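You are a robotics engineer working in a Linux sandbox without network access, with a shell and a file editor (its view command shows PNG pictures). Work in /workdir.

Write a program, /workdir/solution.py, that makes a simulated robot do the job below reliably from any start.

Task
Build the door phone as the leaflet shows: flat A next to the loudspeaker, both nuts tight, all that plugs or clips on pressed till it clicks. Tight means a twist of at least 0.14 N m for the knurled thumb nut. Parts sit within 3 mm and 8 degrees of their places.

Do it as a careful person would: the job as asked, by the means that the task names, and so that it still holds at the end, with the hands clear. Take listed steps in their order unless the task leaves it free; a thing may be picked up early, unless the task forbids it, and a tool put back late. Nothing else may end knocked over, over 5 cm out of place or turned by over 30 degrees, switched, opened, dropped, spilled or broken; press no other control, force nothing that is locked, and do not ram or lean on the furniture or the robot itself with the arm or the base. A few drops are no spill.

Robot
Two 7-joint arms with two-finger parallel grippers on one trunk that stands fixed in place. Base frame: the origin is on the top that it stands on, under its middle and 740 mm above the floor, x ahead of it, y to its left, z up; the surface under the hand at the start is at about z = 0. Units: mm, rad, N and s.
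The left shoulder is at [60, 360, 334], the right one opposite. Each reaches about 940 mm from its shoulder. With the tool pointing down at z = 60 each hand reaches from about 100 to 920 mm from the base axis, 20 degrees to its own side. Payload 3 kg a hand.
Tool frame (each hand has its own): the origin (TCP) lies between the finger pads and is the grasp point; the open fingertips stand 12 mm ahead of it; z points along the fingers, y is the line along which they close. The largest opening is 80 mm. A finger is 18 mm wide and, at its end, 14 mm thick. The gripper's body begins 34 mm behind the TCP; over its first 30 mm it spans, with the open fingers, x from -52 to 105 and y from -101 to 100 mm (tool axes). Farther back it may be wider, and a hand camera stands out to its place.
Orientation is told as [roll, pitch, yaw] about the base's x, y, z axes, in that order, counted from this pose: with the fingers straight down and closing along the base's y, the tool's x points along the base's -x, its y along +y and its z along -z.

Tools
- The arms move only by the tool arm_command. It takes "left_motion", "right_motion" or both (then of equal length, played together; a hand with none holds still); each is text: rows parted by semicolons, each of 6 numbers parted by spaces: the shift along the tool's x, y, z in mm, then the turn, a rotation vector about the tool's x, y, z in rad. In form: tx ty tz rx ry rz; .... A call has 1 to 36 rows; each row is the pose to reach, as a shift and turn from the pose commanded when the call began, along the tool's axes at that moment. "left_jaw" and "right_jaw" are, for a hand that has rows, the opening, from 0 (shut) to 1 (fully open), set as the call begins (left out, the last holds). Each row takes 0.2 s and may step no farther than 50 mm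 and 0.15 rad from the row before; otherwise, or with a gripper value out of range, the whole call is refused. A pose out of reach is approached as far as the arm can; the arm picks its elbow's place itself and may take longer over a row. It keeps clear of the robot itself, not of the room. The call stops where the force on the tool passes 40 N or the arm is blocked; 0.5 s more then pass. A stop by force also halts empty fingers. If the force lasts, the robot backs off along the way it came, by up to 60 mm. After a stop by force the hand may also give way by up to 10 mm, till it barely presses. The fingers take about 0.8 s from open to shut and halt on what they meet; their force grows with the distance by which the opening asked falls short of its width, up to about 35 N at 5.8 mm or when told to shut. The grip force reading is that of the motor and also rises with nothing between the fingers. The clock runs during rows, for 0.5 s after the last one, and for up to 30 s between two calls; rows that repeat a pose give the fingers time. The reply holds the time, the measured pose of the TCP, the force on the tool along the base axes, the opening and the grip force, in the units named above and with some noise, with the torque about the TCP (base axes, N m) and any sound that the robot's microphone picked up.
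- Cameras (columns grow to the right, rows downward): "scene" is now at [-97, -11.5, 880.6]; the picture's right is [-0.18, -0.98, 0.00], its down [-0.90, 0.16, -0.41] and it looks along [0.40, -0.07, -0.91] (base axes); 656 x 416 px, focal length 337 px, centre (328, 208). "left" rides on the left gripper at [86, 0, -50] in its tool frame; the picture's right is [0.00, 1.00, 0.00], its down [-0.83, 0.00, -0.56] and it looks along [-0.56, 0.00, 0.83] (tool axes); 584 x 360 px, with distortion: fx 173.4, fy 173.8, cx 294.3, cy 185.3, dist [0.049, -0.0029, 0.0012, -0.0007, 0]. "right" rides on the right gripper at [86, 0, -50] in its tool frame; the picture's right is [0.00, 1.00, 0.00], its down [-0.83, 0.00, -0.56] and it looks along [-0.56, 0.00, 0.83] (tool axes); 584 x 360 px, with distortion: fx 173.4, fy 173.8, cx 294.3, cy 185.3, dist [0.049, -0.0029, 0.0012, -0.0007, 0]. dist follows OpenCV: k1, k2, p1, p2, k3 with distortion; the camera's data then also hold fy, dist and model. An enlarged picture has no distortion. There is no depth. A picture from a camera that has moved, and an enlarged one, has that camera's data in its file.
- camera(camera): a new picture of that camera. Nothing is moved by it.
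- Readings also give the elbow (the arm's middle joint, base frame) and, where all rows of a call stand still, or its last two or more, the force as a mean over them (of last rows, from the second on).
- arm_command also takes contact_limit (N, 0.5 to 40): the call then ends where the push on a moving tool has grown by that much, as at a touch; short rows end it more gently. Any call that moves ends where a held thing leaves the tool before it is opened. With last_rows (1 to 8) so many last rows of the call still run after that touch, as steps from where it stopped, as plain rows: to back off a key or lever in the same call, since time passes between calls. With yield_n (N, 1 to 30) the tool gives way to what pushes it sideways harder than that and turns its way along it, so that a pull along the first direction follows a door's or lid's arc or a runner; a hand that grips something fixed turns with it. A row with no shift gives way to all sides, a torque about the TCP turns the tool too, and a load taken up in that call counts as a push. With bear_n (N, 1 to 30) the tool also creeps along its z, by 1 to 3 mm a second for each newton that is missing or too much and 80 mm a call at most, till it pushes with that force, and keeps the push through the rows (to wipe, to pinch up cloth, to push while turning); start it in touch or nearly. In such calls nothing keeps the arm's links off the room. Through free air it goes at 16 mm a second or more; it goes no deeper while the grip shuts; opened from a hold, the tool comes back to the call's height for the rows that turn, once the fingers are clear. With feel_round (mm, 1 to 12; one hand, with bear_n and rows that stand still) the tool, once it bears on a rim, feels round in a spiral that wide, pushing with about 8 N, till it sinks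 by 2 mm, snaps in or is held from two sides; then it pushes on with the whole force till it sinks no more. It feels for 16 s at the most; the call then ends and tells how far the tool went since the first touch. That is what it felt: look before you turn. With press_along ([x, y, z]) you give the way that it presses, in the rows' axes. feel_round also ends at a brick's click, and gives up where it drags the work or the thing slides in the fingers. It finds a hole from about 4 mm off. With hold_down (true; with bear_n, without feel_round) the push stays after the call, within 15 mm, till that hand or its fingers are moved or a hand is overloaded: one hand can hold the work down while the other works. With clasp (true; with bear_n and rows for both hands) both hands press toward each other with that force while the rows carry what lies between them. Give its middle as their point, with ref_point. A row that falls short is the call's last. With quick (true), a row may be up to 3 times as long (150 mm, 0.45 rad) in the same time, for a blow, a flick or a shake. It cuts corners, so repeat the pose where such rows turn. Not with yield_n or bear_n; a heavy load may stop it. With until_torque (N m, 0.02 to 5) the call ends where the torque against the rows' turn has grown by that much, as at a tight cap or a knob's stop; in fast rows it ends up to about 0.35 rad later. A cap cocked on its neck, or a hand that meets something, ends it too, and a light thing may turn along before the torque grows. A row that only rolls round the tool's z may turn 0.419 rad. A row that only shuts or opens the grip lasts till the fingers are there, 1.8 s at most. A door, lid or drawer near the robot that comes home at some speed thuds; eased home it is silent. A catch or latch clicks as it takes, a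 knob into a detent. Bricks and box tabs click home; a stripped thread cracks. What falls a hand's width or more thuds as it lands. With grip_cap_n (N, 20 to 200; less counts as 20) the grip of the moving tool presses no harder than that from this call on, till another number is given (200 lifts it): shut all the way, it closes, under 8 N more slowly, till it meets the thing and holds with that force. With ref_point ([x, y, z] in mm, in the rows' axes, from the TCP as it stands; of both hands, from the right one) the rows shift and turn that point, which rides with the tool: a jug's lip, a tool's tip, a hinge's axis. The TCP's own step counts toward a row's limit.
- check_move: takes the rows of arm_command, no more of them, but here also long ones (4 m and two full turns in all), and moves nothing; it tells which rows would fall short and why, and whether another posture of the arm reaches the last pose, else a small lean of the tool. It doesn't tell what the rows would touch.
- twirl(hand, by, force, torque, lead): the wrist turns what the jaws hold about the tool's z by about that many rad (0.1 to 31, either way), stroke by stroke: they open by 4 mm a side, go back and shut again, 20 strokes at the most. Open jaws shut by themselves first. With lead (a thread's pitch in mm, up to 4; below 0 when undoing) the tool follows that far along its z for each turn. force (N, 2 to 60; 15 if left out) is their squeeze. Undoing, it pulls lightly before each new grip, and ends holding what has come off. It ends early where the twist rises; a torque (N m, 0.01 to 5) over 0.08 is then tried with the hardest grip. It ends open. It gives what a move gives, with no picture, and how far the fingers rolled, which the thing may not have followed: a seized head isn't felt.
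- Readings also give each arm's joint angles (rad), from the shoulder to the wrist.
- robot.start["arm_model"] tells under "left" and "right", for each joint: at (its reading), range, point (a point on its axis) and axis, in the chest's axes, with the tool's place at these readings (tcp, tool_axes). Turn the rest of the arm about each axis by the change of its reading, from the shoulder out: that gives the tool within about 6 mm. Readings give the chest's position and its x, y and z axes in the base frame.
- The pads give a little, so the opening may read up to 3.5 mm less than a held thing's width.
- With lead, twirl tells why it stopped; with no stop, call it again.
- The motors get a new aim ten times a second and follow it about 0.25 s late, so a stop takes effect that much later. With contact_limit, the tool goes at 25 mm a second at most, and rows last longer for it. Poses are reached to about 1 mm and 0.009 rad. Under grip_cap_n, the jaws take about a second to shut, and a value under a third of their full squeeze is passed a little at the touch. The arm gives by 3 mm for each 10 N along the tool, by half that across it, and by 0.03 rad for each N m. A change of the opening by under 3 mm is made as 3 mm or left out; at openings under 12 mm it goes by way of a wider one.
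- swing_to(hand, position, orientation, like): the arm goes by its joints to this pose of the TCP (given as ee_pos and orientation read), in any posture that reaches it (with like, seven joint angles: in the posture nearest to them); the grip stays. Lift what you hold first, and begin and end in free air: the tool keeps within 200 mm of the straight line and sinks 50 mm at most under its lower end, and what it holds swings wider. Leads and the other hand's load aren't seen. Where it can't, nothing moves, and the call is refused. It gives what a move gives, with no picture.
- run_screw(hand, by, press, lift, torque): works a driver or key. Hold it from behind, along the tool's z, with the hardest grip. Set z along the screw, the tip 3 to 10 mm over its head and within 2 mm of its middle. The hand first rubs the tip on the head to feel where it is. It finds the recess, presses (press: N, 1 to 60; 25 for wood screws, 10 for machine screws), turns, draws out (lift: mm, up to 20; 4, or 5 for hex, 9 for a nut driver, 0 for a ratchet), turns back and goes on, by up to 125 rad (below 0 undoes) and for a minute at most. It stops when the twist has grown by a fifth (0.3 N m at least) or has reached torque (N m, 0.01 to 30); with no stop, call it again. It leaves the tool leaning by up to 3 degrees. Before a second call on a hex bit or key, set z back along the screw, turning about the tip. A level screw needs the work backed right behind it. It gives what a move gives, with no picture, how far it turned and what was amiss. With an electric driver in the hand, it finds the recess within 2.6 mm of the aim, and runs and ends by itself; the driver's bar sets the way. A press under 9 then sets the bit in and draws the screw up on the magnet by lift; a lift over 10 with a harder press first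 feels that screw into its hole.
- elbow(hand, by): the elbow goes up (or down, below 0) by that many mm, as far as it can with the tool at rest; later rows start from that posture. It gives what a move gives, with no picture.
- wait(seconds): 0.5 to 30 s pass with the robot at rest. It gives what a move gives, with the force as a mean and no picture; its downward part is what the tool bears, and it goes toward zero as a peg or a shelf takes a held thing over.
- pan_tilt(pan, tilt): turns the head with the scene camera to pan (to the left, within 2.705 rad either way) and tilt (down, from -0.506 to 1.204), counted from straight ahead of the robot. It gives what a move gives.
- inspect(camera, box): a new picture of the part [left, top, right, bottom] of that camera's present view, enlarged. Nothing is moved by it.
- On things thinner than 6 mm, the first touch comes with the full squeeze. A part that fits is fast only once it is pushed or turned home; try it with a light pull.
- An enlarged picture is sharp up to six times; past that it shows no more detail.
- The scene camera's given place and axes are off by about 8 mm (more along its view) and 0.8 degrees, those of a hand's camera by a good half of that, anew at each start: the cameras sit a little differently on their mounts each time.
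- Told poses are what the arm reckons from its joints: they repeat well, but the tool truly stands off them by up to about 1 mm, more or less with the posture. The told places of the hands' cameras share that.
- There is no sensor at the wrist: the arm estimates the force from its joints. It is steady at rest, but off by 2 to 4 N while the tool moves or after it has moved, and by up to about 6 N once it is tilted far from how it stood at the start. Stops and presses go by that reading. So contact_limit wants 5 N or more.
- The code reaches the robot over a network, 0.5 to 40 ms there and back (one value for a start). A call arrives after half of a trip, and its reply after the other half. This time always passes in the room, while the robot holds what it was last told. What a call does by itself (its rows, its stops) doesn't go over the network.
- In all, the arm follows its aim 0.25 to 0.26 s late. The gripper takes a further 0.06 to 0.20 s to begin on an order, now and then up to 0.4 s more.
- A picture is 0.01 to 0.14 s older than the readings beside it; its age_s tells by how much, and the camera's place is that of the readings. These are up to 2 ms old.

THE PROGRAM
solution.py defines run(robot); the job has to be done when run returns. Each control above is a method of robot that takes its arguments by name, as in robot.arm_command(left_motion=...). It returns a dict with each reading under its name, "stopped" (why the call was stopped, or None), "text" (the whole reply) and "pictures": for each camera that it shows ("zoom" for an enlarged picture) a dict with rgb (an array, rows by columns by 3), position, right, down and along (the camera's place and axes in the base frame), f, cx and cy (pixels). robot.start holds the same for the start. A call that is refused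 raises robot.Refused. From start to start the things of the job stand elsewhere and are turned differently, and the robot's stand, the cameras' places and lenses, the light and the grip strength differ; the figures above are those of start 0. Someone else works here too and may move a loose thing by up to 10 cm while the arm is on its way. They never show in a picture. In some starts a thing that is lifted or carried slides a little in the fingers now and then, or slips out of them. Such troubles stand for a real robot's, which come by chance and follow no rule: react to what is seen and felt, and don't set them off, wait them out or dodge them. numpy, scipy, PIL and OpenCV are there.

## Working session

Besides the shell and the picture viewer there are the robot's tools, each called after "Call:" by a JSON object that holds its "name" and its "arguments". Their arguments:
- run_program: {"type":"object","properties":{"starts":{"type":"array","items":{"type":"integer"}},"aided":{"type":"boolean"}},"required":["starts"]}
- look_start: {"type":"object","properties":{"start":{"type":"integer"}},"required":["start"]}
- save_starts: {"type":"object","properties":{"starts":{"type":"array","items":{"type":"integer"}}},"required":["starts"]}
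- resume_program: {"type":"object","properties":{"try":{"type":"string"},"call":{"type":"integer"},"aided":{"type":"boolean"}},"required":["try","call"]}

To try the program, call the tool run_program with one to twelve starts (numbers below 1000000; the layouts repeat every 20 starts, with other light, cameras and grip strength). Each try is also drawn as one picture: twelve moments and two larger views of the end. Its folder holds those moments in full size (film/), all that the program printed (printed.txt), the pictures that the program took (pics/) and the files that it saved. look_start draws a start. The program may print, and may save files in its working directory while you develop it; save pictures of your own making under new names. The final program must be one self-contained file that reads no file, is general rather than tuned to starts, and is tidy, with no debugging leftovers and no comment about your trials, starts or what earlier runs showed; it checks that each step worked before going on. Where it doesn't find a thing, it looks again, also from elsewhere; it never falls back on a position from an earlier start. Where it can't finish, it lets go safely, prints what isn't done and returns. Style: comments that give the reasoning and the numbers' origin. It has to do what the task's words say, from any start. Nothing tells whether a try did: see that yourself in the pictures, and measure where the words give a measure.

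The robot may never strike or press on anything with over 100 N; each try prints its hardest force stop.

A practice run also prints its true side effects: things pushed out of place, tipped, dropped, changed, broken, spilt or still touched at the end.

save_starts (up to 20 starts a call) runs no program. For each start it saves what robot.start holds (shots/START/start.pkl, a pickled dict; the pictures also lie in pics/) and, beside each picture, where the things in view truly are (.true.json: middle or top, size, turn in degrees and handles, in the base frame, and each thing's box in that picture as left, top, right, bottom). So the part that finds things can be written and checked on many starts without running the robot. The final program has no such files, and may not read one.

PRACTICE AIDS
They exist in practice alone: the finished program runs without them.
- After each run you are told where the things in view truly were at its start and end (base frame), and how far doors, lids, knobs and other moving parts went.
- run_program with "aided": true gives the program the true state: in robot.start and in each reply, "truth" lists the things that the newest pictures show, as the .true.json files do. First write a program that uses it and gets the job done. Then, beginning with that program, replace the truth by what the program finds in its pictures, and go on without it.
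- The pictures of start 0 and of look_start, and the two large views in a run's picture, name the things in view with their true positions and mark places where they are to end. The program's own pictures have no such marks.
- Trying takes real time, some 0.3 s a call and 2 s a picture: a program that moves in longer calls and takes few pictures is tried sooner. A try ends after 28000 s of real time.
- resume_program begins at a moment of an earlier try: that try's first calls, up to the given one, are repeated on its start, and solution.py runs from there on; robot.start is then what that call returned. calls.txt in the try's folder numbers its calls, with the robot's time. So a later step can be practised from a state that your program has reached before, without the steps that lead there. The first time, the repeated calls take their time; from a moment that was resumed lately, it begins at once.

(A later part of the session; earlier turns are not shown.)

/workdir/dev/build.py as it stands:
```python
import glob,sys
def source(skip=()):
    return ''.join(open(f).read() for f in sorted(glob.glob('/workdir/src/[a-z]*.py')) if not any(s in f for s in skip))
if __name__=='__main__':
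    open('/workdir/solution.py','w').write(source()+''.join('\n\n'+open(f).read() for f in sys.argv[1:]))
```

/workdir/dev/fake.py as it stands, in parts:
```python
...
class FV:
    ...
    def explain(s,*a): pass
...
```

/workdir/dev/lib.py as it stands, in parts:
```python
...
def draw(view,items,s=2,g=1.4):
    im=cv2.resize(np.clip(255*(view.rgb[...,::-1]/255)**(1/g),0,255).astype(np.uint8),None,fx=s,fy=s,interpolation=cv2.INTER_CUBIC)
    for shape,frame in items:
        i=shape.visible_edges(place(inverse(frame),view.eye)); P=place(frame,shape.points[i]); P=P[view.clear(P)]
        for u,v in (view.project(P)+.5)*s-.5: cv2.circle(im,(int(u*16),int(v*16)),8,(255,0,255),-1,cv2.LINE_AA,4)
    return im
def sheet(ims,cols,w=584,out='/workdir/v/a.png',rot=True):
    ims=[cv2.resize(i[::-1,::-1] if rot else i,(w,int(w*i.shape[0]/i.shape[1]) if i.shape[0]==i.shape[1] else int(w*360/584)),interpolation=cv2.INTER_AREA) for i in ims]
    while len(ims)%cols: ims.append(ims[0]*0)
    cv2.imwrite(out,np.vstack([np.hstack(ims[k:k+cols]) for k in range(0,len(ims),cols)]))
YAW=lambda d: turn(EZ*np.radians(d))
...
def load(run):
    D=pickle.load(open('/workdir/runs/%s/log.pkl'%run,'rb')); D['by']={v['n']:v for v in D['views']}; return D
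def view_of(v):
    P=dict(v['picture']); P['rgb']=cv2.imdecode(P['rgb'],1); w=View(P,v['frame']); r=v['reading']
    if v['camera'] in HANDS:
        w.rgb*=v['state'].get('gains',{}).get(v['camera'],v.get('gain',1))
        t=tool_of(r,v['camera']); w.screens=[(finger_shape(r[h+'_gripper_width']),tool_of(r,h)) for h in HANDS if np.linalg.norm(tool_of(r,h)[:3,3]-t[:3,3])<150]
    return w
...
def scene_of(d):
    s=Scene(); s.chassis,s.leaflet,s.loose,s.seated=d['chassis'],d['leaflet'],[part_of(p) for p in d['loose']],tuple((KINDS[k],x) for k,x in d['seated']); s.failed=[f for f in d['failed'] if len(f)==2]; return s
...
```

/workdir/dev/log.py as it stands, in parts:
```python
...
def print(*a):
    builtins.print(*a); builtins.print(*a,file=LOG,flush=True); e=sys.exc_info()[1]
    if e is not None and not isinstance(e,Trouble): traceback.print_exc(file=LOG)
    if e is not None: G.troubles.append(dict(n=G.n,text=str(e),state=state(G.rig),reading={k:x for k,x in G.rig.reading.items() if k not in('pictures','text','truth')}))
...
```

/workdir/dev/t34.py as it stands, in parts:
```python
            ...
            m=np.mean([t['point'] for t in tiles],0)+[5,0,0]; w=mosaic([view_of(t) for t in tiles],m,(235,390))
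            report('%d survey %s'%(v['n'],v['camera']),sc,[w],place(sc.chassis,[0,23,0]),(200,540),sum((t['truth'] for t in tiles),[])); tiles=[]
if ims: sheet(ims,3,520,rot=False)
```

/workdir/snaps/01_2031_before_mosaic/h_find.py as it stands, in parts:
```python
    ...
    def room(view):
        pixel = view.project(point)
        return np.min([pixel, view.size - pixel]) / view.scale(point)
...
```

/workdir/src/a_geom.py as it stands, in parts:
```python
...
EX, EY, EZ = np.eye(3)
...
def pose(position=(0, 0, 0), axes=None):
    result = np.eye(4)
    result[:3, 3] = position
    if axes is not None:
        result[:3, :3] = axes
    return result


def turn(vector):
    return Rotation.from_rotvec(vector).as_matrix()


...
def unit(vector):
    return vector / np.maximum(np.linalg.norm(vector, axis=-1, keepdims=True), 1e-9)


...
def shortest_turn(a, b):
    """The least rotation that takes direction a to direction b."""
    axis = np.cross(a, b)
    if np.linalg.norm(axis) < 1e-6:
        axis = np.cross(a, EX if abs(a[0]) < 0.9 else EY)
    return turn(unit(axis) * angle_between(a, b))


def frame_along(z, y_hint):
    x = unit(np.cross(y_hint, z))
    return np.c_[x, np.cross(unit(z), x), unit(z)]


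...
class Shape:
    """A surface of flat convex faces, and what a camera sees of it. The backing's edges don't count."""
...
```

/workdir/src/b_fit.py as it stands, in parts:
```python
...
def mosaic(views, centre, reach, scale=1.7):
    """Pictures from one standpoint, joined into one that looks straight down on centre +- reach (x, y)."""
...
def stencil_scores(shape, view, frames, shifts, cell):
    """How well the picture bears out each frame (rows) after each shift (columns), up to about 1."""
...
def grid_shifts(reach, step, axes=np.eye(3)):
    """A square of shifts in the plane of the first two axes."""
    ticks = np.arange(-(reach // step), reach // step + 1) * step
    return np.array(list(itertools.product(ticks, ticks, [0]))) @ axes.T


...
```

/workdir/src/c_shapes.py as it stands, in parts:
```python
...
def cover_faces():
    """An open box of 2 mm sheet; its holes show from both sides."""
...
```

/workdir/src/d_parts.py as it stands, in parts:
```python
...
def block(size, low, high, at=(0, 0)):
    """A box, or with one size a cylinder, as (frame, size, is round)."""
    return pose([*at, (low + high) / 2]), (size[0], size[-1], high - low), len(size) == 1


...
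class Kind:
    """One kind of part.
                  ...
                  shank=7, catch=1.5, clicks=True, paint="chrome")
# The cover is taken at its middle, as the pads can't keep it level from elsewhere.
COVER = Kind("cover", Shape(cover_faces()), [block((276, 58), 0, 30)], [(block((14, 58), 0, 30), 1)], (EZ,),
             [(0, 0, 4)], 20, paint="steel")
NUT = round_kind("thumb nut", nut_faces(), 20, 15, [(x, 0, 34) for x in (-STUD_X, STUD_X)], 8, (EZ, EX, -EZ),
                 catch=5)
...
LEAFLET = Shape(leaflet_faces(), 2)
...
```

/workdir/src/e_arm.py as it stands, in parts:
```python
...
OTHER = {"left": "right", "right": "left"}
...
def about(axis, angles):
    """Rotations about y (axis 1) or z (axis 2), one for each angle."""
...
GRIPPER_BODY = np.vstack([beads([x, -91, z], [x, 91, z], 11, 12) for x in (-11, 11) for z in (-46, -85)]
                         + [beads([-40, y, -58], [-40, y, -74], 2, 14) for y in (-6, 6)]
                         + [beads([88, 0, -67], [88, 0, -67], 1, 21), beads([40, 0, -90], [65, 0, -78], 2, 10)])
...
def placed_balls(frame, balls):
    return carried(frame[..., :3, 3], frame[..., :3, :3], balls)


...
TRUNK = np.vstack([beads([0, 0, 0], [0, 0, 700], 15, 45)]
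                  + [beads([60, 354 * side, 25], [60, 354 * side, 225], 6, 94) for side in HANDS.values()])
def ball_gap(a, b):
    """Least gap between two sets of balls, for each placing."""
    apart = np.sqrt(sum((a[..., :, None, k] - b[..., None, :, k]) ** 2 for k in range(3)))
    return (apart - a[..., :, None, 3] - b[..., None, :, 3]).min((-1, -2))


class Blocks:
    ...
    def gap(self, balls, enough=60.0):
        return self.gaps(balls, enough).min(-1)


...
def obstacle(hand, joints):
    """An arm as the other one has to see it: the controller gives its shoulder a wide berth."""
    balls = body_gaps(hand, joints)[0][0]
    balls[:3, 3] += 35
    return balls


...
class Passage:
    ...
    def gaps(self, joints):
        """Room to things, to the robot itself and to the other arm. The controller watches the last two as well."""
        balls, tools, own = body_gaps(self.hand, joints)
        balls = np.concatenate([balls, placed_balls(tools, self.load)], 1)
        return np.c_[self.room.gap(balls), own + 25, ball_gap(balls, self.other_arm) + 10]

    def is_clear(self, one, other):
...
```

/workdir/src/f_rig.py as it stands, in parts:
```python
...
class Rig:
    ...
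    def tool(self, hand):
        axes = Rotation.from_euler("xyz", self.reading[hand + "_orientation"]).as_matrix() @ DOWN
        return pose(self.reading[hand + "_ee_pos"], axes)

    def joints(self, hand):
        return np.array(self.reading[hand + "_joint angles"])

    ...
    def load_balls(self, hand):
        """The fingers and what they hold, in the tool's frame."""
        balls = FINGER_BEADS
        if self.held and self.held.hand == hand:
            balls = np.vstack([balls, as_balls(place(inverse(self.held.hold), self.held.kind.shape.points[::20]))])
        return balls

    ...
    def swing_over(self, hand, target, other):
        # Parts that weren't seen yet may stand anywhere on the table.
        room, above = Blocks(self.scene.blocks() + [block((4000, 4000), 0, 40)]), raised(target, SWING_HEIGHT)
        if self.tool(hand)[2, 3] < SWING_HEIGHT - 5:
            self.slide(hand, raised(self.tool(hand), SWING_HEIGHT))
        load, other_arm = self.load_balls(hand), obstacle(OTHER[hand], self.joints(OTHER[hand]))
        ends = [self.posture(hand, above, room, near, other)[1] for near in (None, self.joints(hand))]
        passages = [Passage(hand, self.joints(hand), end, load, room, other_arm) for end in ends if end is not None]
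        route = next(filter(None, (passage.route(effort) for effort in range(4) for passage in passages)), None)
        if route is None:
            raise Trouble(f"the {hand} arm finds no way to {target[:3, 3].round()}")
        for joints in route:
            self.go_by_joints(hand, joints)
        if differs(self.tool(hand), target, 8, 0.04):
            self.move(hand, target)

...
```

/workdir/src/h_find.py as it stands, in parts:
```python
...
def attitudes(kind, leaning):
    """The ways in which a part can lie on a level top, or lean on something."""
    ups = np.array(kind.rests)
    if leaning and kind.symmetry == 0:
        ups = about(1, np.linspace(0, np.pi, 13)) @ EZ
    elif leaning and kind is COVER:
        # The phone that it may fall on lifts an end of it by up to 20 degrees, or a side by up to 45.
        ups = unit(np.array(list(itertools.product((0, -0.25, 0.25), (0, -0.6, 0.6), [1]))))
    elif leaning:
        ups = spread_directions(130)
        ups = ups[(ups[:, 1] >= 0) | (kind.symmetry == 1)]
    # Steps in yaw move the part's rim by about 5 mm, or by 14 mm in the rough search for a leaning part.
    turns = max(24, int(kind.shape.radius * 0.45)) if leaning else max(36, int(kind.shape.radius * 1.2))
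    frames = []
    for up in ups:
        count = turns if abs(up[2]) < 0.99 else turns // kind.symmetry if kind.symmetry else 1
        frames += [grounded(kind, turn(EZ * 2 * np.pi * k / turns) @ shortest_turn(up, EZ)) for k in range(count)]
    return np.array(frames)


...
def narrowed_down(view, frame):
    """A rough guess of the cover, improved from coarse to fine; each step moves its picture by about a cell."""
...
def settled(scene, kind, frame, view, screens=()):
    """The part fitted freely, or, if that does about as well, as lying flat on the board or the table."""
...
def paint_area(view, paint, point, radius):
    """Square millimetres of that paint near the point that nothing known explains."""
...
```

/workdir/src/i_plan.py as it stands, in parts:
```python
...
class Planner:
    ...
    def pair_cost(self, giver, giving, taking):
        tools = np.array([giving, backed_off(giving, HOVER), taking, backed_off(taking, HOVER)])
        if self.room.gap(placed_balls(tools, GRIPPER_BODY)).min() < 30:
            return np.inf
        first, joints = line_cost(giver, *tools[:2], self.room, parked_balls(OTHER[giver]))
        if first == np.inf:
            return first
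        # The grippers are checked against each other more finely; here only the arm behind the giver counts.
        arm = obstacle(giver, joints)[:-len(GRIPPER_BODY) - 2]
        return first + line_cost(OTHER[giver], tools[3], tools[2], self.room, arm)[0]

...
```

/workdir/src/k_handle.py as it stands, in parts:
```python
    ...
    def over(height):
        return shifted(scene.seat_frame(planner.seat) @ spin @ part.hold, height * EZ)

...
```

View /workdir/v/a.png

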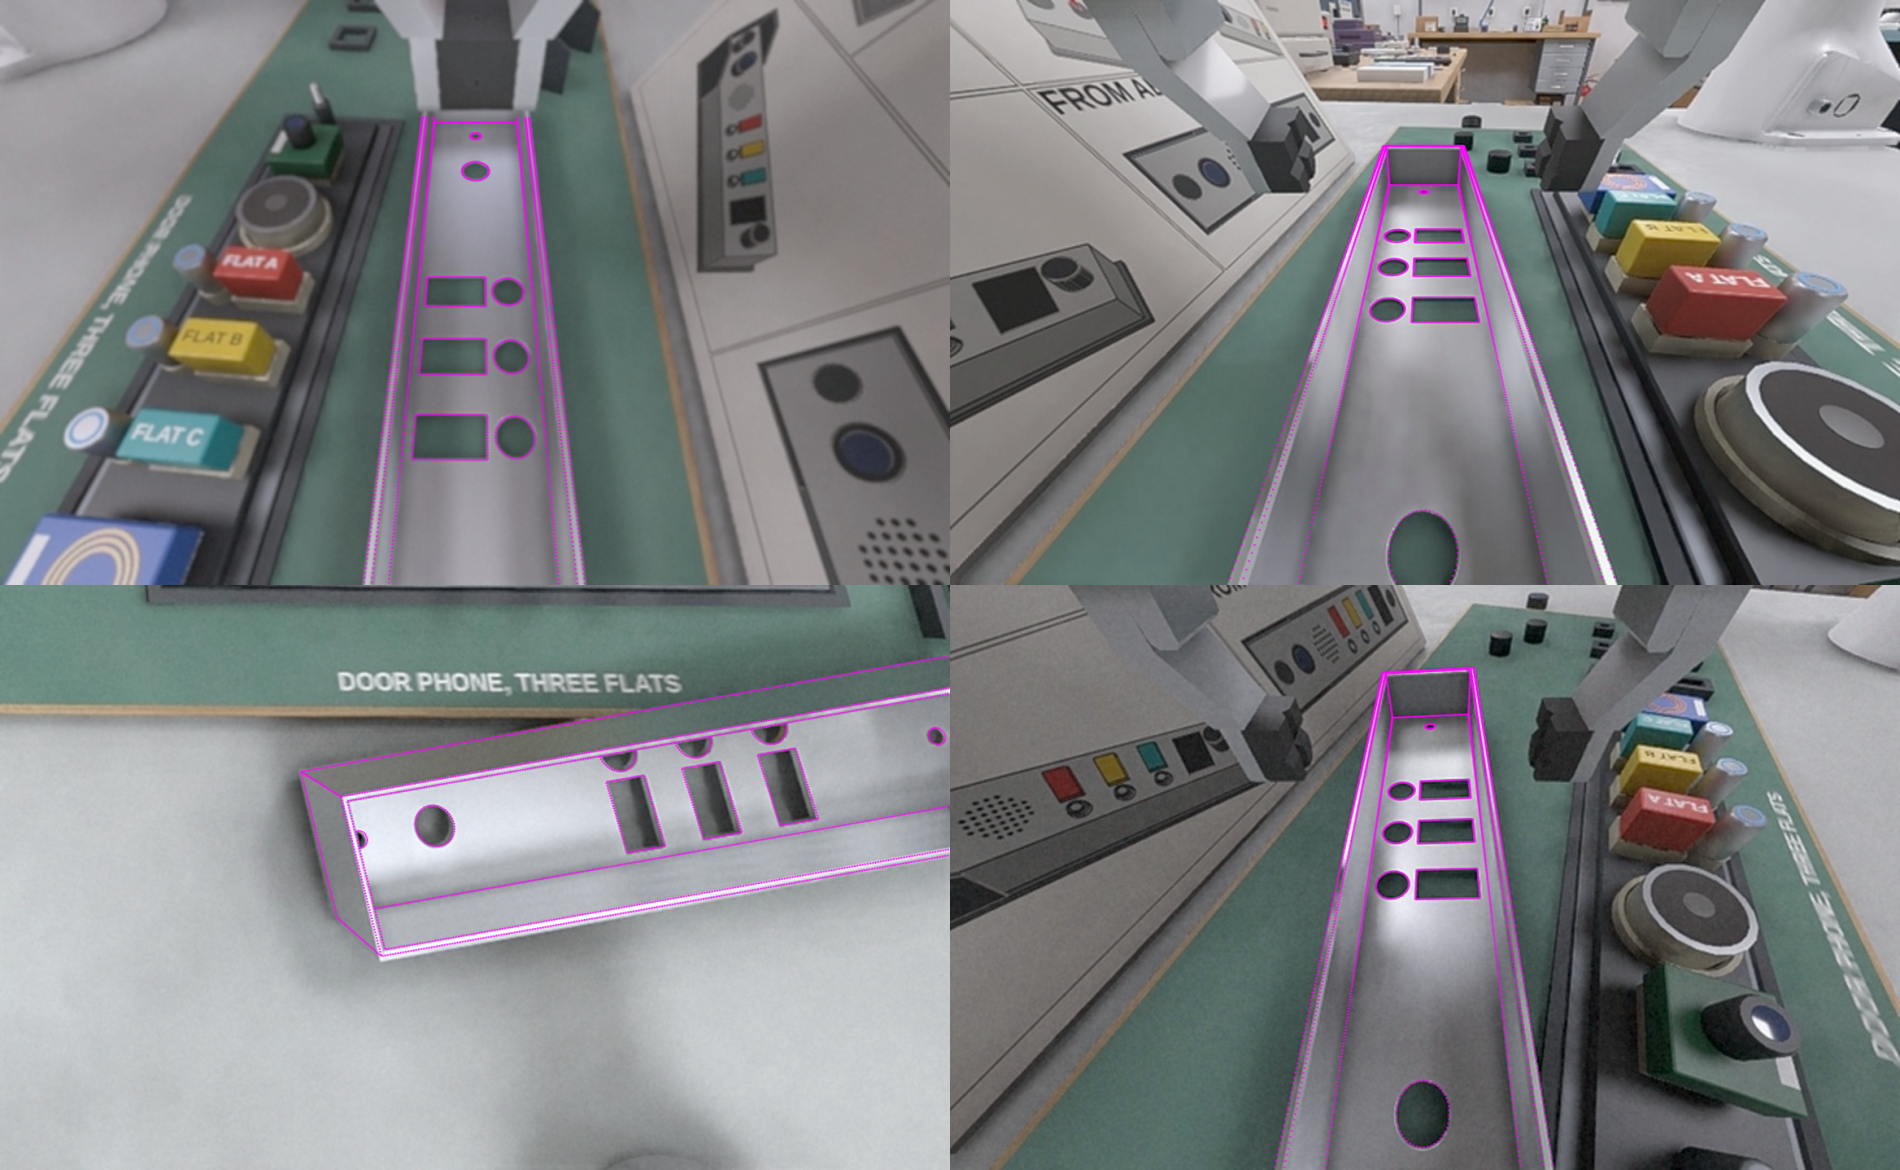

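```bash
cd /workdir && bash dev/e.sh <<'EOF'
sub('src/d_parts.py',('''# The cover is taken at its middle, as the pads can't keep it level from elsewhere.
COVER = Kind("cover", Shape(cover_faces()), [block((276, 58), 0, 30)], [(block((14, 58), 0, 30), 1)], (EZ,),
             [(0, 0, 4)], 20, paint="steel")
''','''# The cover is taken at its middle, as the pads can't keep it level from elsewhere; on its side, by the upper wall.
COVER = Kind("cover", Shape(cover_faces()), [block((276, 58), 0, 30)],
             [(block((14, 58), 0, 30), 1)] + [(block((44, 8), 0, 30, (0, y)), 2) for y in (-25, 25)],
             (EZ, -EZ, EY, -EY), [(0, 0, 4)], 20, paint="steel")
'''))
sub('src/h_find.py',('''        # The phone that it may fall on lifts an end of it by up to 20 degrees, or a side by up to 45.
        ups = unit(np.array(list(itertools.product((0, -0.25, 0.25), (0, -0.6, 0.6), [1]))))
''','''        # The phone that it may fall on lifts an end of it by up to 20 degrees, and may roll it right over.
        ups = unit(np.vstack([about(0, np.arange(12) * np.pi / 6) @ [pitch, 0, 1] for pitch in (0, -0.25, 0.25)]))
'''))
sub('src/i_plan.py',('''        if self.room.gap(placed_balls(tools, GRIPPER_BODY)).min() < 30:
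''','''        if self.room.gap(placed_balls(tools, np.vstack([GRIPPER_BODY, [0, 0, 0, self.kind.shape.radius]]))).min() < 30:
'''))
sub('src/e_arm.py',('''        balls = np.concatenate([balls, placed_balls(tools, self.load)], 1)
        return np.c_[self.room.gap(balls), own + 25, ball_gap(balls, self.other_arm) + 10]
''','''        load = placed_balls(tools, self.load)
        balls = np.concatenate([balls, load], 1)
        return np.c_[self.room.gap(balls), np.minimum(own, ball_gap(load, TRUNK)) + 25, ball_gap(balls, self.other_arm) + 10]
'''))
sub('src/f_rig.py',('''        load, other_arm = self.load_balls(hand), obstacle(OTHER[hand], self.joints(OTHER[hand]))
''','''        load, idle = self.load_balls(hand), OTHER[hand]
        other_arm = np.vstack([obstacle(idle, self.joints(idle)), placed_balls(self.tool(idle), self.load_balls(idle))])
'''))
EOF
grep -n "def about" -A8 src/e_arm.py | head -12; cd dev; sed -i 's/(200,540)/(200,580)/' t34.py; (OPENBLAS_NUM_THREADS=1 python3 t34.py 045_start133 451 492 > /tmp/o1.txt 2>&1 &  OPENBLAS_NUM_THREADS=1 python3 t34.py 045_start127 628 660 > /tmp/o2.txt 2>&1; wait); cat /tmp/o1.txt /tmp/o2.txt
```

```text
26:def about(axis, angles):
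27-    """Rotations about y (axis 1) or z (axis 2), one for each angle."""
28-    i, j = (axis + 1) % 3, (axis + 2) % 3
29-    result = np.zeros(np.shape(angles) + (3, 3))
30-    result[..., axis, axis] = 1
31-    result[..., i, i] = result[..., j, j] = np.cos(angles)
32-    result[..., j, i] = np.sin(angles)
33-    result[..., i, j] = -np.sin(angles)
34-    return result
456 round 0.31 [188. 104.  29.] tilt 90 yaw -89 true ([177.0, -19.0, 21.0], 173, -80.0) 8s
468 survey left 0.31 [187. 161.  29.] tilt 90 yaw 88 true ([177.0, -19.0, 21.0], 173, -80.0) 17s
476 survey right 0.55 [188. -15.  40.] tilt 86 yaw -80 true ([177.0, -19.0, 21.0], 173, -80.0) 19s
482 round 0.40 [140. 101.  29.] tilt 90 yaw -79 true ([177.0, -19.0, 21.0], 173, -80.0) 6s
484 round 0.29 [ 140. -166.   29.] tilt 89 yaw -75 true ([177.0, -19.0, 21.0], 173, -80.0) 5s
486 round 0.33 [197. 314. -13.] tilt 68 yaw 92 true ([177.0, -19.0, 21.0], 173, -80.0) 4s
488 round 0.40 [  49. -245.   18.] tilt 60 yaw -166 true ([177.0, -19.0, 21.0], 173, -80.0) 5s
490 round 0.44 [ 627. -368.   72.] tilt 118 yaw -81 true ([177.0, -19.0, 21.0], 173, -80.0) 6s
492 close 0.44 [ 674. -403.   38.] tilt 125 yaw 98 true ([177.0, -19.0, 21.0], 173, -80.0) 1s
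633 round 0.63 [438.  94.  24.] tilt 179 yaw -85 true ([438.0, 95.0, 24.0], 180, -86.0) 4s
637 close 0.71 [438.  94.  24.] tilt 179 yaw -85 true ([438.0, 95.0, 24.0], 180, -86.0) 1s
643 close 0.64 [439.  94.  24.] tilt 179 yaw -85 true ([438.0, 95.0, 24.0], 180, -86.0) 0s
646 round 0.71 [439.  94.  24.] tilt 179 yaw -85 true ([438.0, 95.0, 24.0], 180, -86.0) 3s
651 close 0.66 [438.  94.  24.] tilt 179 yaw -85 true ([438.0, 95.0, 24.0], 180, -86.0) 0s
654 close 0.45 [440.  78.  24.] tilt 179 yaw 94 true ([438.0, 95.0, 24.0], 180, -86.0) 2s
659 close 0.54 [441.  62.  24.] tilt 179 yaw -85 true ([438.0, 95.0, 24.0], 180, -86.0) 1s
```

```bash
cd /workdir/dev && cat > t52.py <<'EOF'
from lib import *
D=load('045_start133'); V=[v for v in D['views'] if 451<=v['n']<=492]; tiles=[]; W=[]
for v in V:
    if v['half']==140 and v['n'] in(456,482,484): W.append((v['n'],view_of(v),scene_of(v['state'])))
    if v['half']==122:
        tiles.append(v)
        if len(tiles)==6:
            m=np.mean([t['point'] for t in tiles],0)+[5,0,0]; W.append((v['n'],mosaic([view_of(t) for t in tiles],m,(235,390)),scene_of(v['state']))); tiles=[]
A=frame_along(np.array([.05,-.1,-.99]),EX); A=shortest_turn(-EZ,unit(np.array([.11,-.02,-.99])))@YAW(-80)@turn(EX*np.pi); ims=[]
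for n,w,sc in W:
    for sg in (1,-1):
        A=shortest_turn(-EZ,unit(np.array([.11*sg,-.02*sg,-.99])))@YAW(-80)@turn(EX*np.pi)
        F=pose(np.array([177,-19,21])-A@COVER.shape.middle,A); w.explain([(LEAFLET,sc.leaflet)]+w.screens)
        p=settled(sc,COVER,narrowed_down(w,F),w)
        print(n,sg,'%.2f'%p.score,p.middle,p.frame[2,:3],'stencil',[round(float(stencil_scores(COVER.shape,w,p.frame[None],grid_shifts(4,2),c).max()),2) for c in (.65,1.5,3.9)],'area',paint_area(w,'steel',p.middle,18))
    ims.append(cv2.resize(draw(w,[(COVER.shape,p.frame)],1,1),(584,360)))
sheet(ims,3,620,rot=False)
EOF
OPENBLAS_NUM_THREADS=1 python3 t52.py
```

```text
456 1 0.25 [168.17 -11.34 -13.55] [-0.07 -0.12 -0.99] stencil [0.46, 0.51, 0.55] area 1104.6919174810694
456 -1 0.25 [165.13  -9.92 -19.34] [-0.07 -0.1  -0.99] stencil [0.47, 0.5, 0.55] area 1144.1913264751256
468 1 0.31 [177.13 -27.23 -17.65] [-0.07 -0.44 -0.89] stencil [0.47, 0.49, 0.49] area 955.3163614986809
468 -1 0.33 [170.59  12.13  17.49] [-0.3  -0.07 -0.95] stencil [0.54, 0.53, 0.52] area 1205.8296697687538
476 1 0.32 [192.71 -14.33   9.7 ] [ 0.13 -0.67 -0.73] stencil [0.51, 0.57, 0.57] area 979.2572050520996
476 -1 0.40 [165.23 -21.02 -35.83] [ 0.02  0.56 -0.83] stencil [0.5, 0.49, 0.51] area 1288.9925245722325
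482 1 0.14 [161.06 -39.7  -17.05] [ 0.17 -0.82 -0.55] stencil [0.3, 0.33, 0.38] area 1091.4125099024075
482 -1 0.16 [144.72 -21.28  15.03] [-0. -0. -1.] stencil [0.32, 0.3, 0.31] area 1210.3948375937118
484 1 0.11 [144.82 -59.41  20.88] [ 0.32  0.05 -0.95] stencil [0.31, 0.31, 0.3] area 0.0
484 -1 0.13 [114.02 -68.64  40.48] [-0.22 -0.24 -0.94] stencil [0.38, 0.38, 0.38] area 678.6922882354327
```

View /workdir/v/a.png

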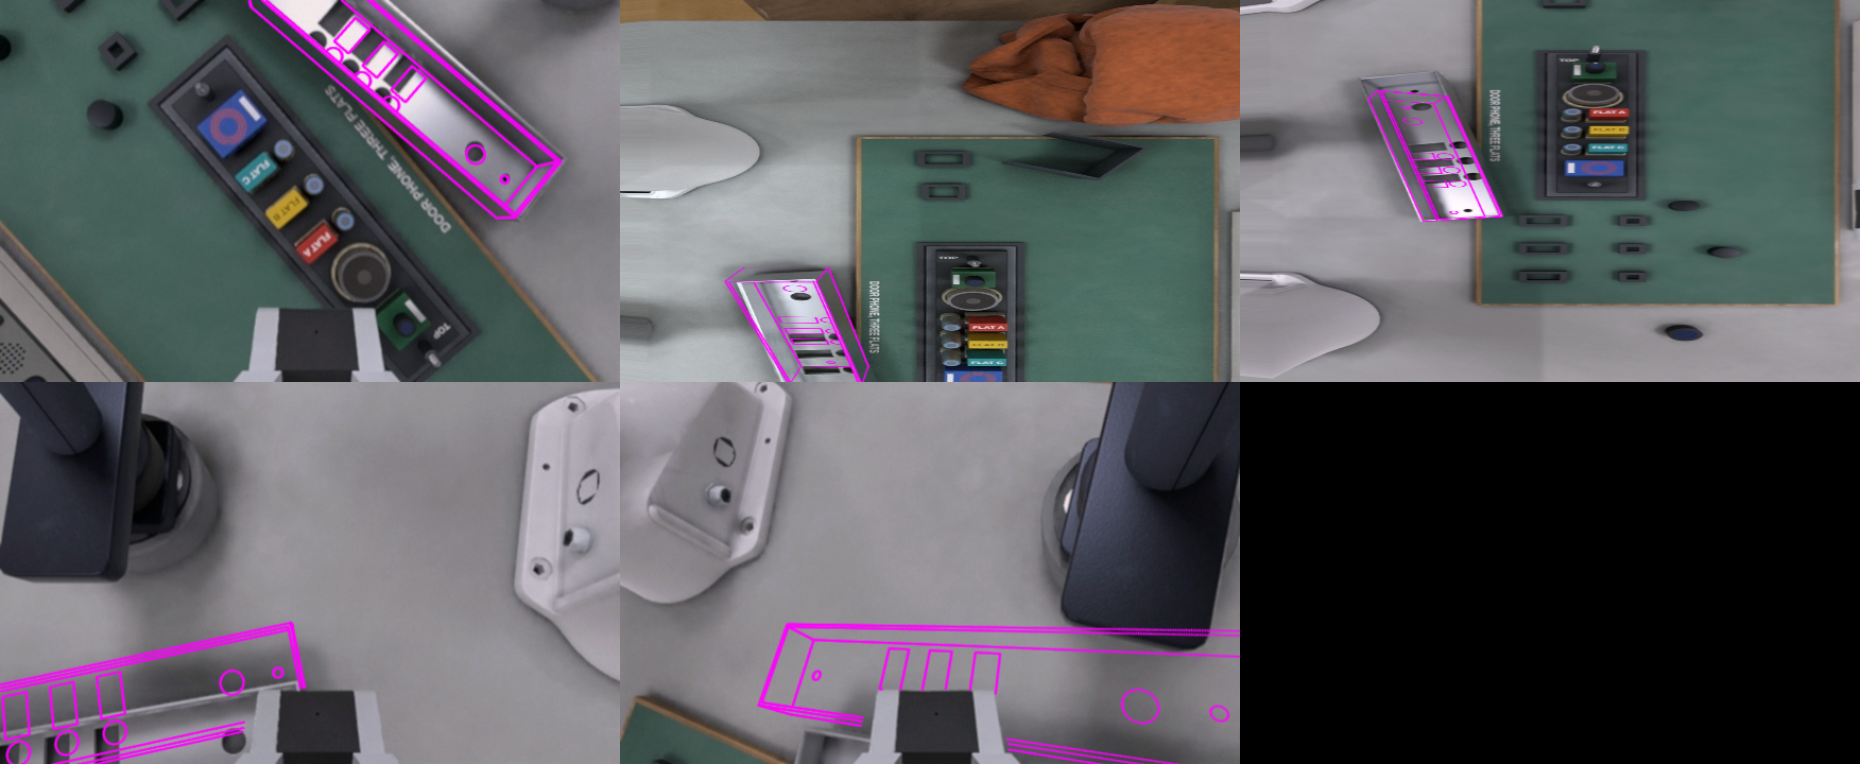

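```bash
cd /workdir && wc -l src/*.py && cat src/h_find.py
```

```text
   208 src/a_geom.py
   371 src/b_fit.py
   134 src/c_shapes.py
   214 src/d_parts.py
   309 src/e_arm.py
   233 src/f_rig.py
   140 src/g_setup.py
   215 src/h_find.py
   389 src/i_plan.py
   178 src/j_look.py
   357 src/k_handle.py
   160 src/l_job.py
  2908 total


# ---------------------------------------------------------------------------
# Finding the parts
# ---------------------------------------------------------------------------

# Scores of a match. From near, a part gets 0.45 and more; from afar, a faint one 0.37; chance gives up to 0.4.
CERTAIN, LIKELY, FAINT, POSSIBLE = 0.6, 0.42, 0.36, 0.3


def grounded(kind, axes):
    """The frame of a part with these axes that stands on z = 0 with its middle over the origin."""
    return pose(np.r_[-axes[:2] @ kind.shape.middle, -(kind.shape.corners @ axes[2]).min()], axes)


@functools.lru_cache(maxsize=None)
def attitudes(kind, leaning):
    """The ways in which a part can lie on a level top, or lean on something."""
    ups = np.array(kind.rests)
    if leaning and kind.symmetry == 0:
        ups = about(1, np.linspace(0, np.pi, 13)) @ EZ
    elif leaning and kind is COVER:
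        # The phone that it may fall on lifts an end of it by up to 20 degrees, and may roll it right over.
        ups = unit(np.vstack([about(0, np.arange(12) * np.pi / 6) @ [pitch, 0, 1] for pitch in (0, -0.25, 0.25)]))
    elif leaning:
        ups = spread_directions(130)
        ups = ups[(ups[:, 1] >= 0) | (kind.symmetry == 1)]
    # Steps in yaw move the part's rim by about 5 mm, or by 14 mm in the rough search for a leaning part.
    turns = max(24, int(kind.shape.radius * 0.45)) if leaning else max(36, int(kind.shape.radius * 1.2))
    frames = []
    for up in ups:
        count = turns if abs(up[2]) < 0.99 else turns // kind.symmetry if kind.symmetry else 1
        frames += [grounded(kind, turn(EZ * 2 * np.pi * k / turns) @ shortest_turn(up, EZ)) for k in range(count)]
    return np.array(frames)


def turned_about(frame, point, vector):
    return pose(point + turn(vector) @ (frame[:3, 3] - point), turn(vector) @ frame[:3, :3])


def sharpened(shape, view, frame):
    """A coarse guess, improved by trying the attitudes and places round it."""
    for angle in (0.14, 0.07):
        vectors = np.array(list(itertools.product((0, -1, 1), repeat=3))) * min(angle, 3 / shape.radius)
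        frames = [turned_about(frame, place(frame, shape.middle), vector) for vector in vectors]
        frame = best_placings(shape, view, frames, grid_shifts(2.1, 0.7), 1)[0][1]
    return frame


def narrowed_down(view, frame):
    """A rough guess of the cover, improved from coarse to fine; each step moves its picture by about a cell."""
    for cell in (4, 4, 4, 2.6, 2.6, 1.3, 1.3):
        middle = place(frame, COVER.shape.middle)
        steps = np.array(list(itertools.product((0, -1, 1), repeat=4))) * cell * [0.05, 0.025, 0.008, 3]
        frames = [shifted(turned_about(frame, middle, frame[:3, :3] @ step[:3]), step[3] * unit(middle - view.eye))
                  for step in steps]
        # Only its holes tell one end from the other.
        frames.append(frame @ pose(axes=about(2, np.pi)))
        frame = best_placings(COVER.shape, view, frames, grid_shifts(3 * cell, cell), 1, cell)[0][1]
    return frame


def stem_contrast(frame, view):
    """How much brighter a bell push's body is than its stem, as a logarithm; a low figure if the stem is hidden."""
    marks, _, paints = stencil(PUSH.shape, ((view.eye - frame[:3, 3]) @ frame[:3, :3] @ SIGHT_LINES.T).argmax())
    levels = view.sample(view.project(place(frame, marks[None, EDGE_MARKS:EDGE_MARKS + FACE_MARKS])))[0].mean(-1) + 30
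    stem = paints[:FACE_MARKS] == PAINT_MAP["dark"]
    return np.log(np.percentile(levels[~stem], 85) / np.median(levels[stem])) if 0 < stem.mean() < 1 else 0.2


def judged(scene, kind, frame, view, slack, screens):
    """The part fitted to the picture from that first guess, scored by its edges and its paints."""
    screens = [*screens, *scene.nests_under(place(frame, kind.shape.middle))]
    fit = fit_edges(kind.shape, frame, view, slack, (2.0, 1.2, 0.7), screens)
    # A stripe has a part's sides but not its ends. A real part has half of its share or more in every direction.
    found = min(fit.found, 0.1 + 1.6 * fit.weakest)
    # A side that shows few edges fits almost anything, so few edges count for less.
    doubt = 3 * kind.shape.radius
    edges = (found * fit.length + 0.3 * doubt) / (fit.length + doubt)
    painted = stencil_scores(kind.shape, view, fit.frame[None], grid_shifts(1, 0.5), 0.65).max()
    # Any grey streak could pass for chrome, but a real push shows a contrast of 0.65 or more to its black stem.
    flatness = np.clip(0.65 - stem_contrast(fit.frame, view), 0, 1) if kind is PUSH else 0
    return Part(kind, fit.frame, 0.65 * edges + 0.35 * painted - 0.3 * flatness)


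def lowered(kind, frame, view, level):
    """The frame slid along the line of sight, so that its picture stays the same, till it touches that level."""
    sight = place(frame, kind.shape.middle) - view.eye
    return shifted(frame, sight * (level - place(frame, kind.shape.corners)[:, 2].min()) / sight[2])


def rests_of(kind):
    """The part's ways of lying, each as (its rank, the direction that is up in it)."""
    rests = list(enumerate(kind.rests))
    return rests + [(number, -rest) for number, rest in rests if kind.symmetry == 2 and not rest[2]]


def nearest_rest(kind, frame):
    rests = rests_of(kind)
    if kind.symmetry == 0:
        rests = [(number, rest if rest[2] else unit(frame[2, :3] * [1, 1, 0])) for number, rest in rests]
    return max(rests, key=lambda rest: rest[1] @ frame[2, :3])


def settled(scene, kind, frame, view, screens=()):
    """The part fitted freely, or, if that does about as well, as lying flat on the board or the table."""
    free = judged(scene, kind, frame, view, leeway(frame, np.eye(3), [4, 4, 3], [0.15] * 3), screens)
    number, up = nearest_rest(kind, free.frame)
    tilt, options = angle_between(up, free.frame[2, :3]), [free]
    # A free fit always gains a little by chance, and most parts lie in their usual way.
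    free.score -= 0.04 if tilt > 0.13 else 0.08
    if tilt < 0.35 and not scene.over_phone(free.middle):
        flat = turned_about(free.frame, free.middle, turn_vector(shortest_turn(free.frame[:3, :3] @ up, EZ)))
        for level in (0, BOARD_TOP):
            start = lowered(kind, flat, view, level)
            # On the board its middle has to be over it; on the table no part of it may be in the board.
            if (scene.level(place(start, kind.shape.middle), 3) if level
                    else not scene.level(place(start, kind.shape.corners), -5).any()):
                slack = leeway(start, np.eye(3), [3, 3, 0.4], [0.001, 0.001, 0.1])
                options.append(judged(scene, kind, start, view, slack, screens))
    part = max(options, key=lambda option: option.score)
    part.score -= 0.04 * (number > 0)
    return part


def showing(views, point, margin):
    """The views that show the point with so many mm to spare, the nearest first."""
    return sorted((view for view in views if view.inside(view.project(point), margin * view.scale(point))),
                  key=lambda view: np.linalg.norm(view.eye - point))


def paint_area(view, paint, point, radius):
    """Square millimetres of that paint near the point that nothing known explains."""
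    maps, shrink = view.cues(point, 0.65)
    scale = view.scale(point) * shrink
    (left, top), reach = (view.project(point) * shrink).astype(int) + MARGIN, int(radius * scale)
    patch = maps[PAINT_MAP[paint], max(top - reach, 0):top + reach, max(left - reach, 0):left + reach]
    return cv2.erode(np.uint8(patch > 150), np.ones((3, 3))).sum() / scale ** 2


def distrust(mistaken, kind, frame):
    """What to take off the score of a match, if a hand has come there in vain before."""
    middle = place(frame, kind.shape.middle)
    return 0.1 * sum(part.kind is kind and np.linalg.norm(part.middle - middle) < 15 for part in mistaken)


def sightings_of(scene, kind, views, spots, pitch, leaning, mistaken):
    """The likeliest places of that kind of part round these spots, each fitted."""
    radius, guesses = kind.shape.radius, []
    rough = leaning and kind is COVER
    step = 9 if rough else 2.5 if leaning or radius > 40 else 1.5
    for spot in spots:
        middle = spot + 12 * EZ
        for view in showing(views, middle, -pitch / 2)[:1]:
            if paint_area(view, kind.paint, middle, pitch / 2 + (0 if leaning else 0.6 * radius)) > 8:
                frames = attitudes(kind, leaning) + pose(spot) - np.eye(4)
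                shifts = grid_shifts(pitch / 2 + 1, step)
                guesses += [(score - distrust(mistaken, kind, frame), frame, view)
                            for score, frame in best_placings(kind.shape, view, frames, shifts, 6, step / 2.3)]
    parts, tried = [], []
    for score, frame, view in sorted(guesses, key=lambda guess: -guess[0]):
        middle = place(frame, kind.shape.middle)
        rivals = [up for other, up in tried if np.linalg.norm(middle - other) < 12]
        # Each place gets a few fits, in attitudes that differ.
        if (score > 0.28 and len(rivals) < 4 and all(up @ frame[:3, 2] < 0.97 for up in rivals)
                and len(tried) < 4 * (len(kind.seats) + 1)):
            tried.append((middle, frame[:3, 2]))
            frame = narrowed_down(view, frame) if rough else frame
            parts.append(settled(scene, kind, sharpened(kind.shape, view, frame) if leaning else frame, view))
            parts[-1].score -= distrust(mistaken, kind, parts[-1].frame)
    return parts


def overlap(one, other):
    """Do two parts claim the same space?"""
    def inside(part, host):
        points = as_balls(place(part.frame, part.kind.shape.points[::5]))
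        return (Blocks(placed_blocks(host.frame, host.kind.blocks)).gaps(points) < 1).mean()
    return max(inside(one, other), inside(other, one)) > 0.15


def search(scene, views, wanted, centre, reach, known, mistaken=(), least=LIKELY, anywhere=False):
    """Look for parts of the wanted kinds, within reach (x, y) of a place, apart from the known ones.

    With anywhere, the phone and the nests are searched too.
    """
    pitch = 36
    spots = centre + grid_shifts(max(reach), pitch)
    # The robot's own feet are left out: their bolts could pass for parts.
    spots = [scene.ground(spot) for spot in spots
             if (np.abs(spot - centre)[:2] <= reach).all() and ball_gap(as_balls([spot]), TRUNK) > 5]
    seated = [Part(kind, scene.seat_frame(seat)) for kind, seat in scene.seated if not (anywhere and kind is COVER)]
    found = []
    # The most telling parts come first, so that what they cover can't mislead the search for the rest.
    for kind in (*PLATES, FOB, SPEAKER, CAMERA, COVER, BEZEL, NUT, HOOD, PUSH):
        count, sightings, twins = wanted.count(kind), [], [part for part in seated if part.kind is kind]
        # A poor match of a part lying flat may be a good one of that part leaning.
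        for leaning, enough in ((False, CERTAIN), (True, least)):
            if not count:
                break
            # Nests, sockets and print could pass for the colourless parts; the vivid ones may stand in nests.
            plain = kind.paint in ("dark", "steel", "chrome") and not anywhere
            things = ([(FIXTURE, scene.chassis), (CAPTION, scene.chassis)] * plain
                      + [(part.kind.shape, part.frame) for part in [*seated, *known, *found]])
            for view in views:
                # A cover that leans lies on top of such things.
                view.explain([(LEAFLET, scene.leaflet)] + view.screens + things * (not leaning or kind is not COVER))
            sightings += sightings_of(scene, kind, views, spots, pitch, leaning, mistaken)
            for part in sorted(sightings, key=lambda part: -part.score):
                if count and part.score > enough and not any(overlap(part, rival) for rival in [*twins, *known, *found]):
                    found.append(part)
                    count -= 1
    for view in views:
        view.forget_cues()
    return found
```

```bash
cd /workdir && cat dev/t34.py dev/t52.py dev/both.sh; ls snaps 2>/dev/null | tail -5; cat dev/snap.sh
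```

```text
# cover finder on the hunts of a run: t34.py RUN FROM TO
from lib import *
import lib as L
run,a,b=sys.argv[1],int(sys.argv[2]),int(sys.argv[3]); D=load(run); V=[v for v in D['views'] if a<=v['n']<=b]; ims=[]
def report(tag,sc,views,centre,reach,truth):
    t=time.time(); known=[p for p in sc.loose if p.kind is not COVER]; found=search(sc,views,[COVER],centre,reach,known,least=0.1)
    tr=[x for x in truth if 'cover' in x['name']]
    for p in found:
        print(tag,'%.2f'%p.score,p.middle.round(),'tilt %d yaw %d'%(np.degrees(np.arccos(p.frame[2,2])),np.degrees(np.arctan2(p.frame[1,0],p.frame[0,0]))),'true',tr and (tr[0]['centre'],tr[0]['tilt'],tr[0]['yaw']),'%.0fs'%(time.time()-t),flush=True)
        w=showing(views,p.middle,-99)[0]; im=draw(w,[(COVER.shape,p.frame)],1,1.2); ims.append(cv2.resize(im,(584,360)))
    if not found: print(tag,'none',tr and (tr[0]['centre'],tr[0]['tilt'],tr[0]['yaw']))
tiles=[]
for v in V:
    sc=scene_of(v['state'])
    if v['state']['held']: continue
    if v['half']==140: report('%d round'%v['n'],sc,[view_of(v)],v['point'],(130,130),v['truth'])
    elif v['half']==130: report('%d close'%v['n'],sc,[view_of(v)],v['point'],(0,0),v['truth'])
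    elif v['half']==122:
        tiles.append(v)
        if len(tiles)==6:
            m=np.mean([t['point'] for t in tiles],0)+[5,0,0]; w=mosaic([view_of(t) for t in tiles],m,(235,390))
            report('%d survey %s'%(v['n'],v['camera']),sc,[w],place(sc.chassis,[0,23,0]),(200,580),sum((t['truth'] for t in tiles),[])); tiles=[]
if ims: sheet(ims,3,520,rot=False)
from lib import *
D=load('045_start133'); V=[v for v in D['views'] if 451<=v['n']<=492]; tiles=[]; W=[]
for v in V:
    if v['half']==140 and v['n'] in(456,482,484): W.append((v['n'],view_of(v),scene_of(v['state'])))
    if v['half']==122:
        tiles.append(v)
        if len(tiles)==6:
            m=np.mean([t['point'] for t in tiles],0)+[5,0,0]; W.append((v['n'],mosaic([view_of(t) for t in tiles],m,(235,390)),scene_of(v['state']))); tiles=[]
A=frame_along(np.array([.05,-.1,-.99]),EX); A=shortest_turn(-EZ,unit(np.array([.11,-.02,-.99])))@YAW(-80)@turn(EX*np.pi); ims=[]
for n,w,sc in W:
    for sg in (1,-1):
        A=shortest_turn(-EZ,unit(np.array([.11*sg,-.02*sg,-.99])))@YAW(-80)@turn(EX*np.pi)
        F=pose(np.array([177,-19,21])-A@COVER.shape.middle,A); w.explain([(LEAFLET,sc.leaflet)]+w.screens)
        p=settled(sc,COVER,narrowed_down(w,F),w)
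        print(n,sg,'%.2f'%p.score,p.middle,p.frame[2,:3],'stencil',[round(float(stencil_scores(COVER.shape,w,p.frame[None],grid_shifts(4,2),c).max()),2) for c in (.65,1.5,3.9)],'area',paint_area(w,'steel',p.middle,18))
    ims.append(cv2.resize(draw(w,[(COVER.shape,p.frame)],1,1),(584,360)))
sheet(ims,3,620,rot=False)
cd /workdir/dev; export OPENBLAS_NUM_THREADS=1
python3 ${1:-t_b.py} even > /tmp/even.txt 2>&1 & python3 ${1:-t_b.py} odd > /tmp/odd.txt 2>&1; wait; cat /tmp/even.txt /tmp/odd.txt
03_0112_outline
03_0302_cover_lean
03_0413_in_phone
03_0536_cover_slide
solution_039_clean.py
#!/bin/bash
# snapshot of the sources (no git here)
mkdir -p /workdir/snaps; d=/workdir/snaps/$(date +%d_%H%M)_$1; mkdir -p $d; cp /workdir/src/*.py $d; echo $d
```

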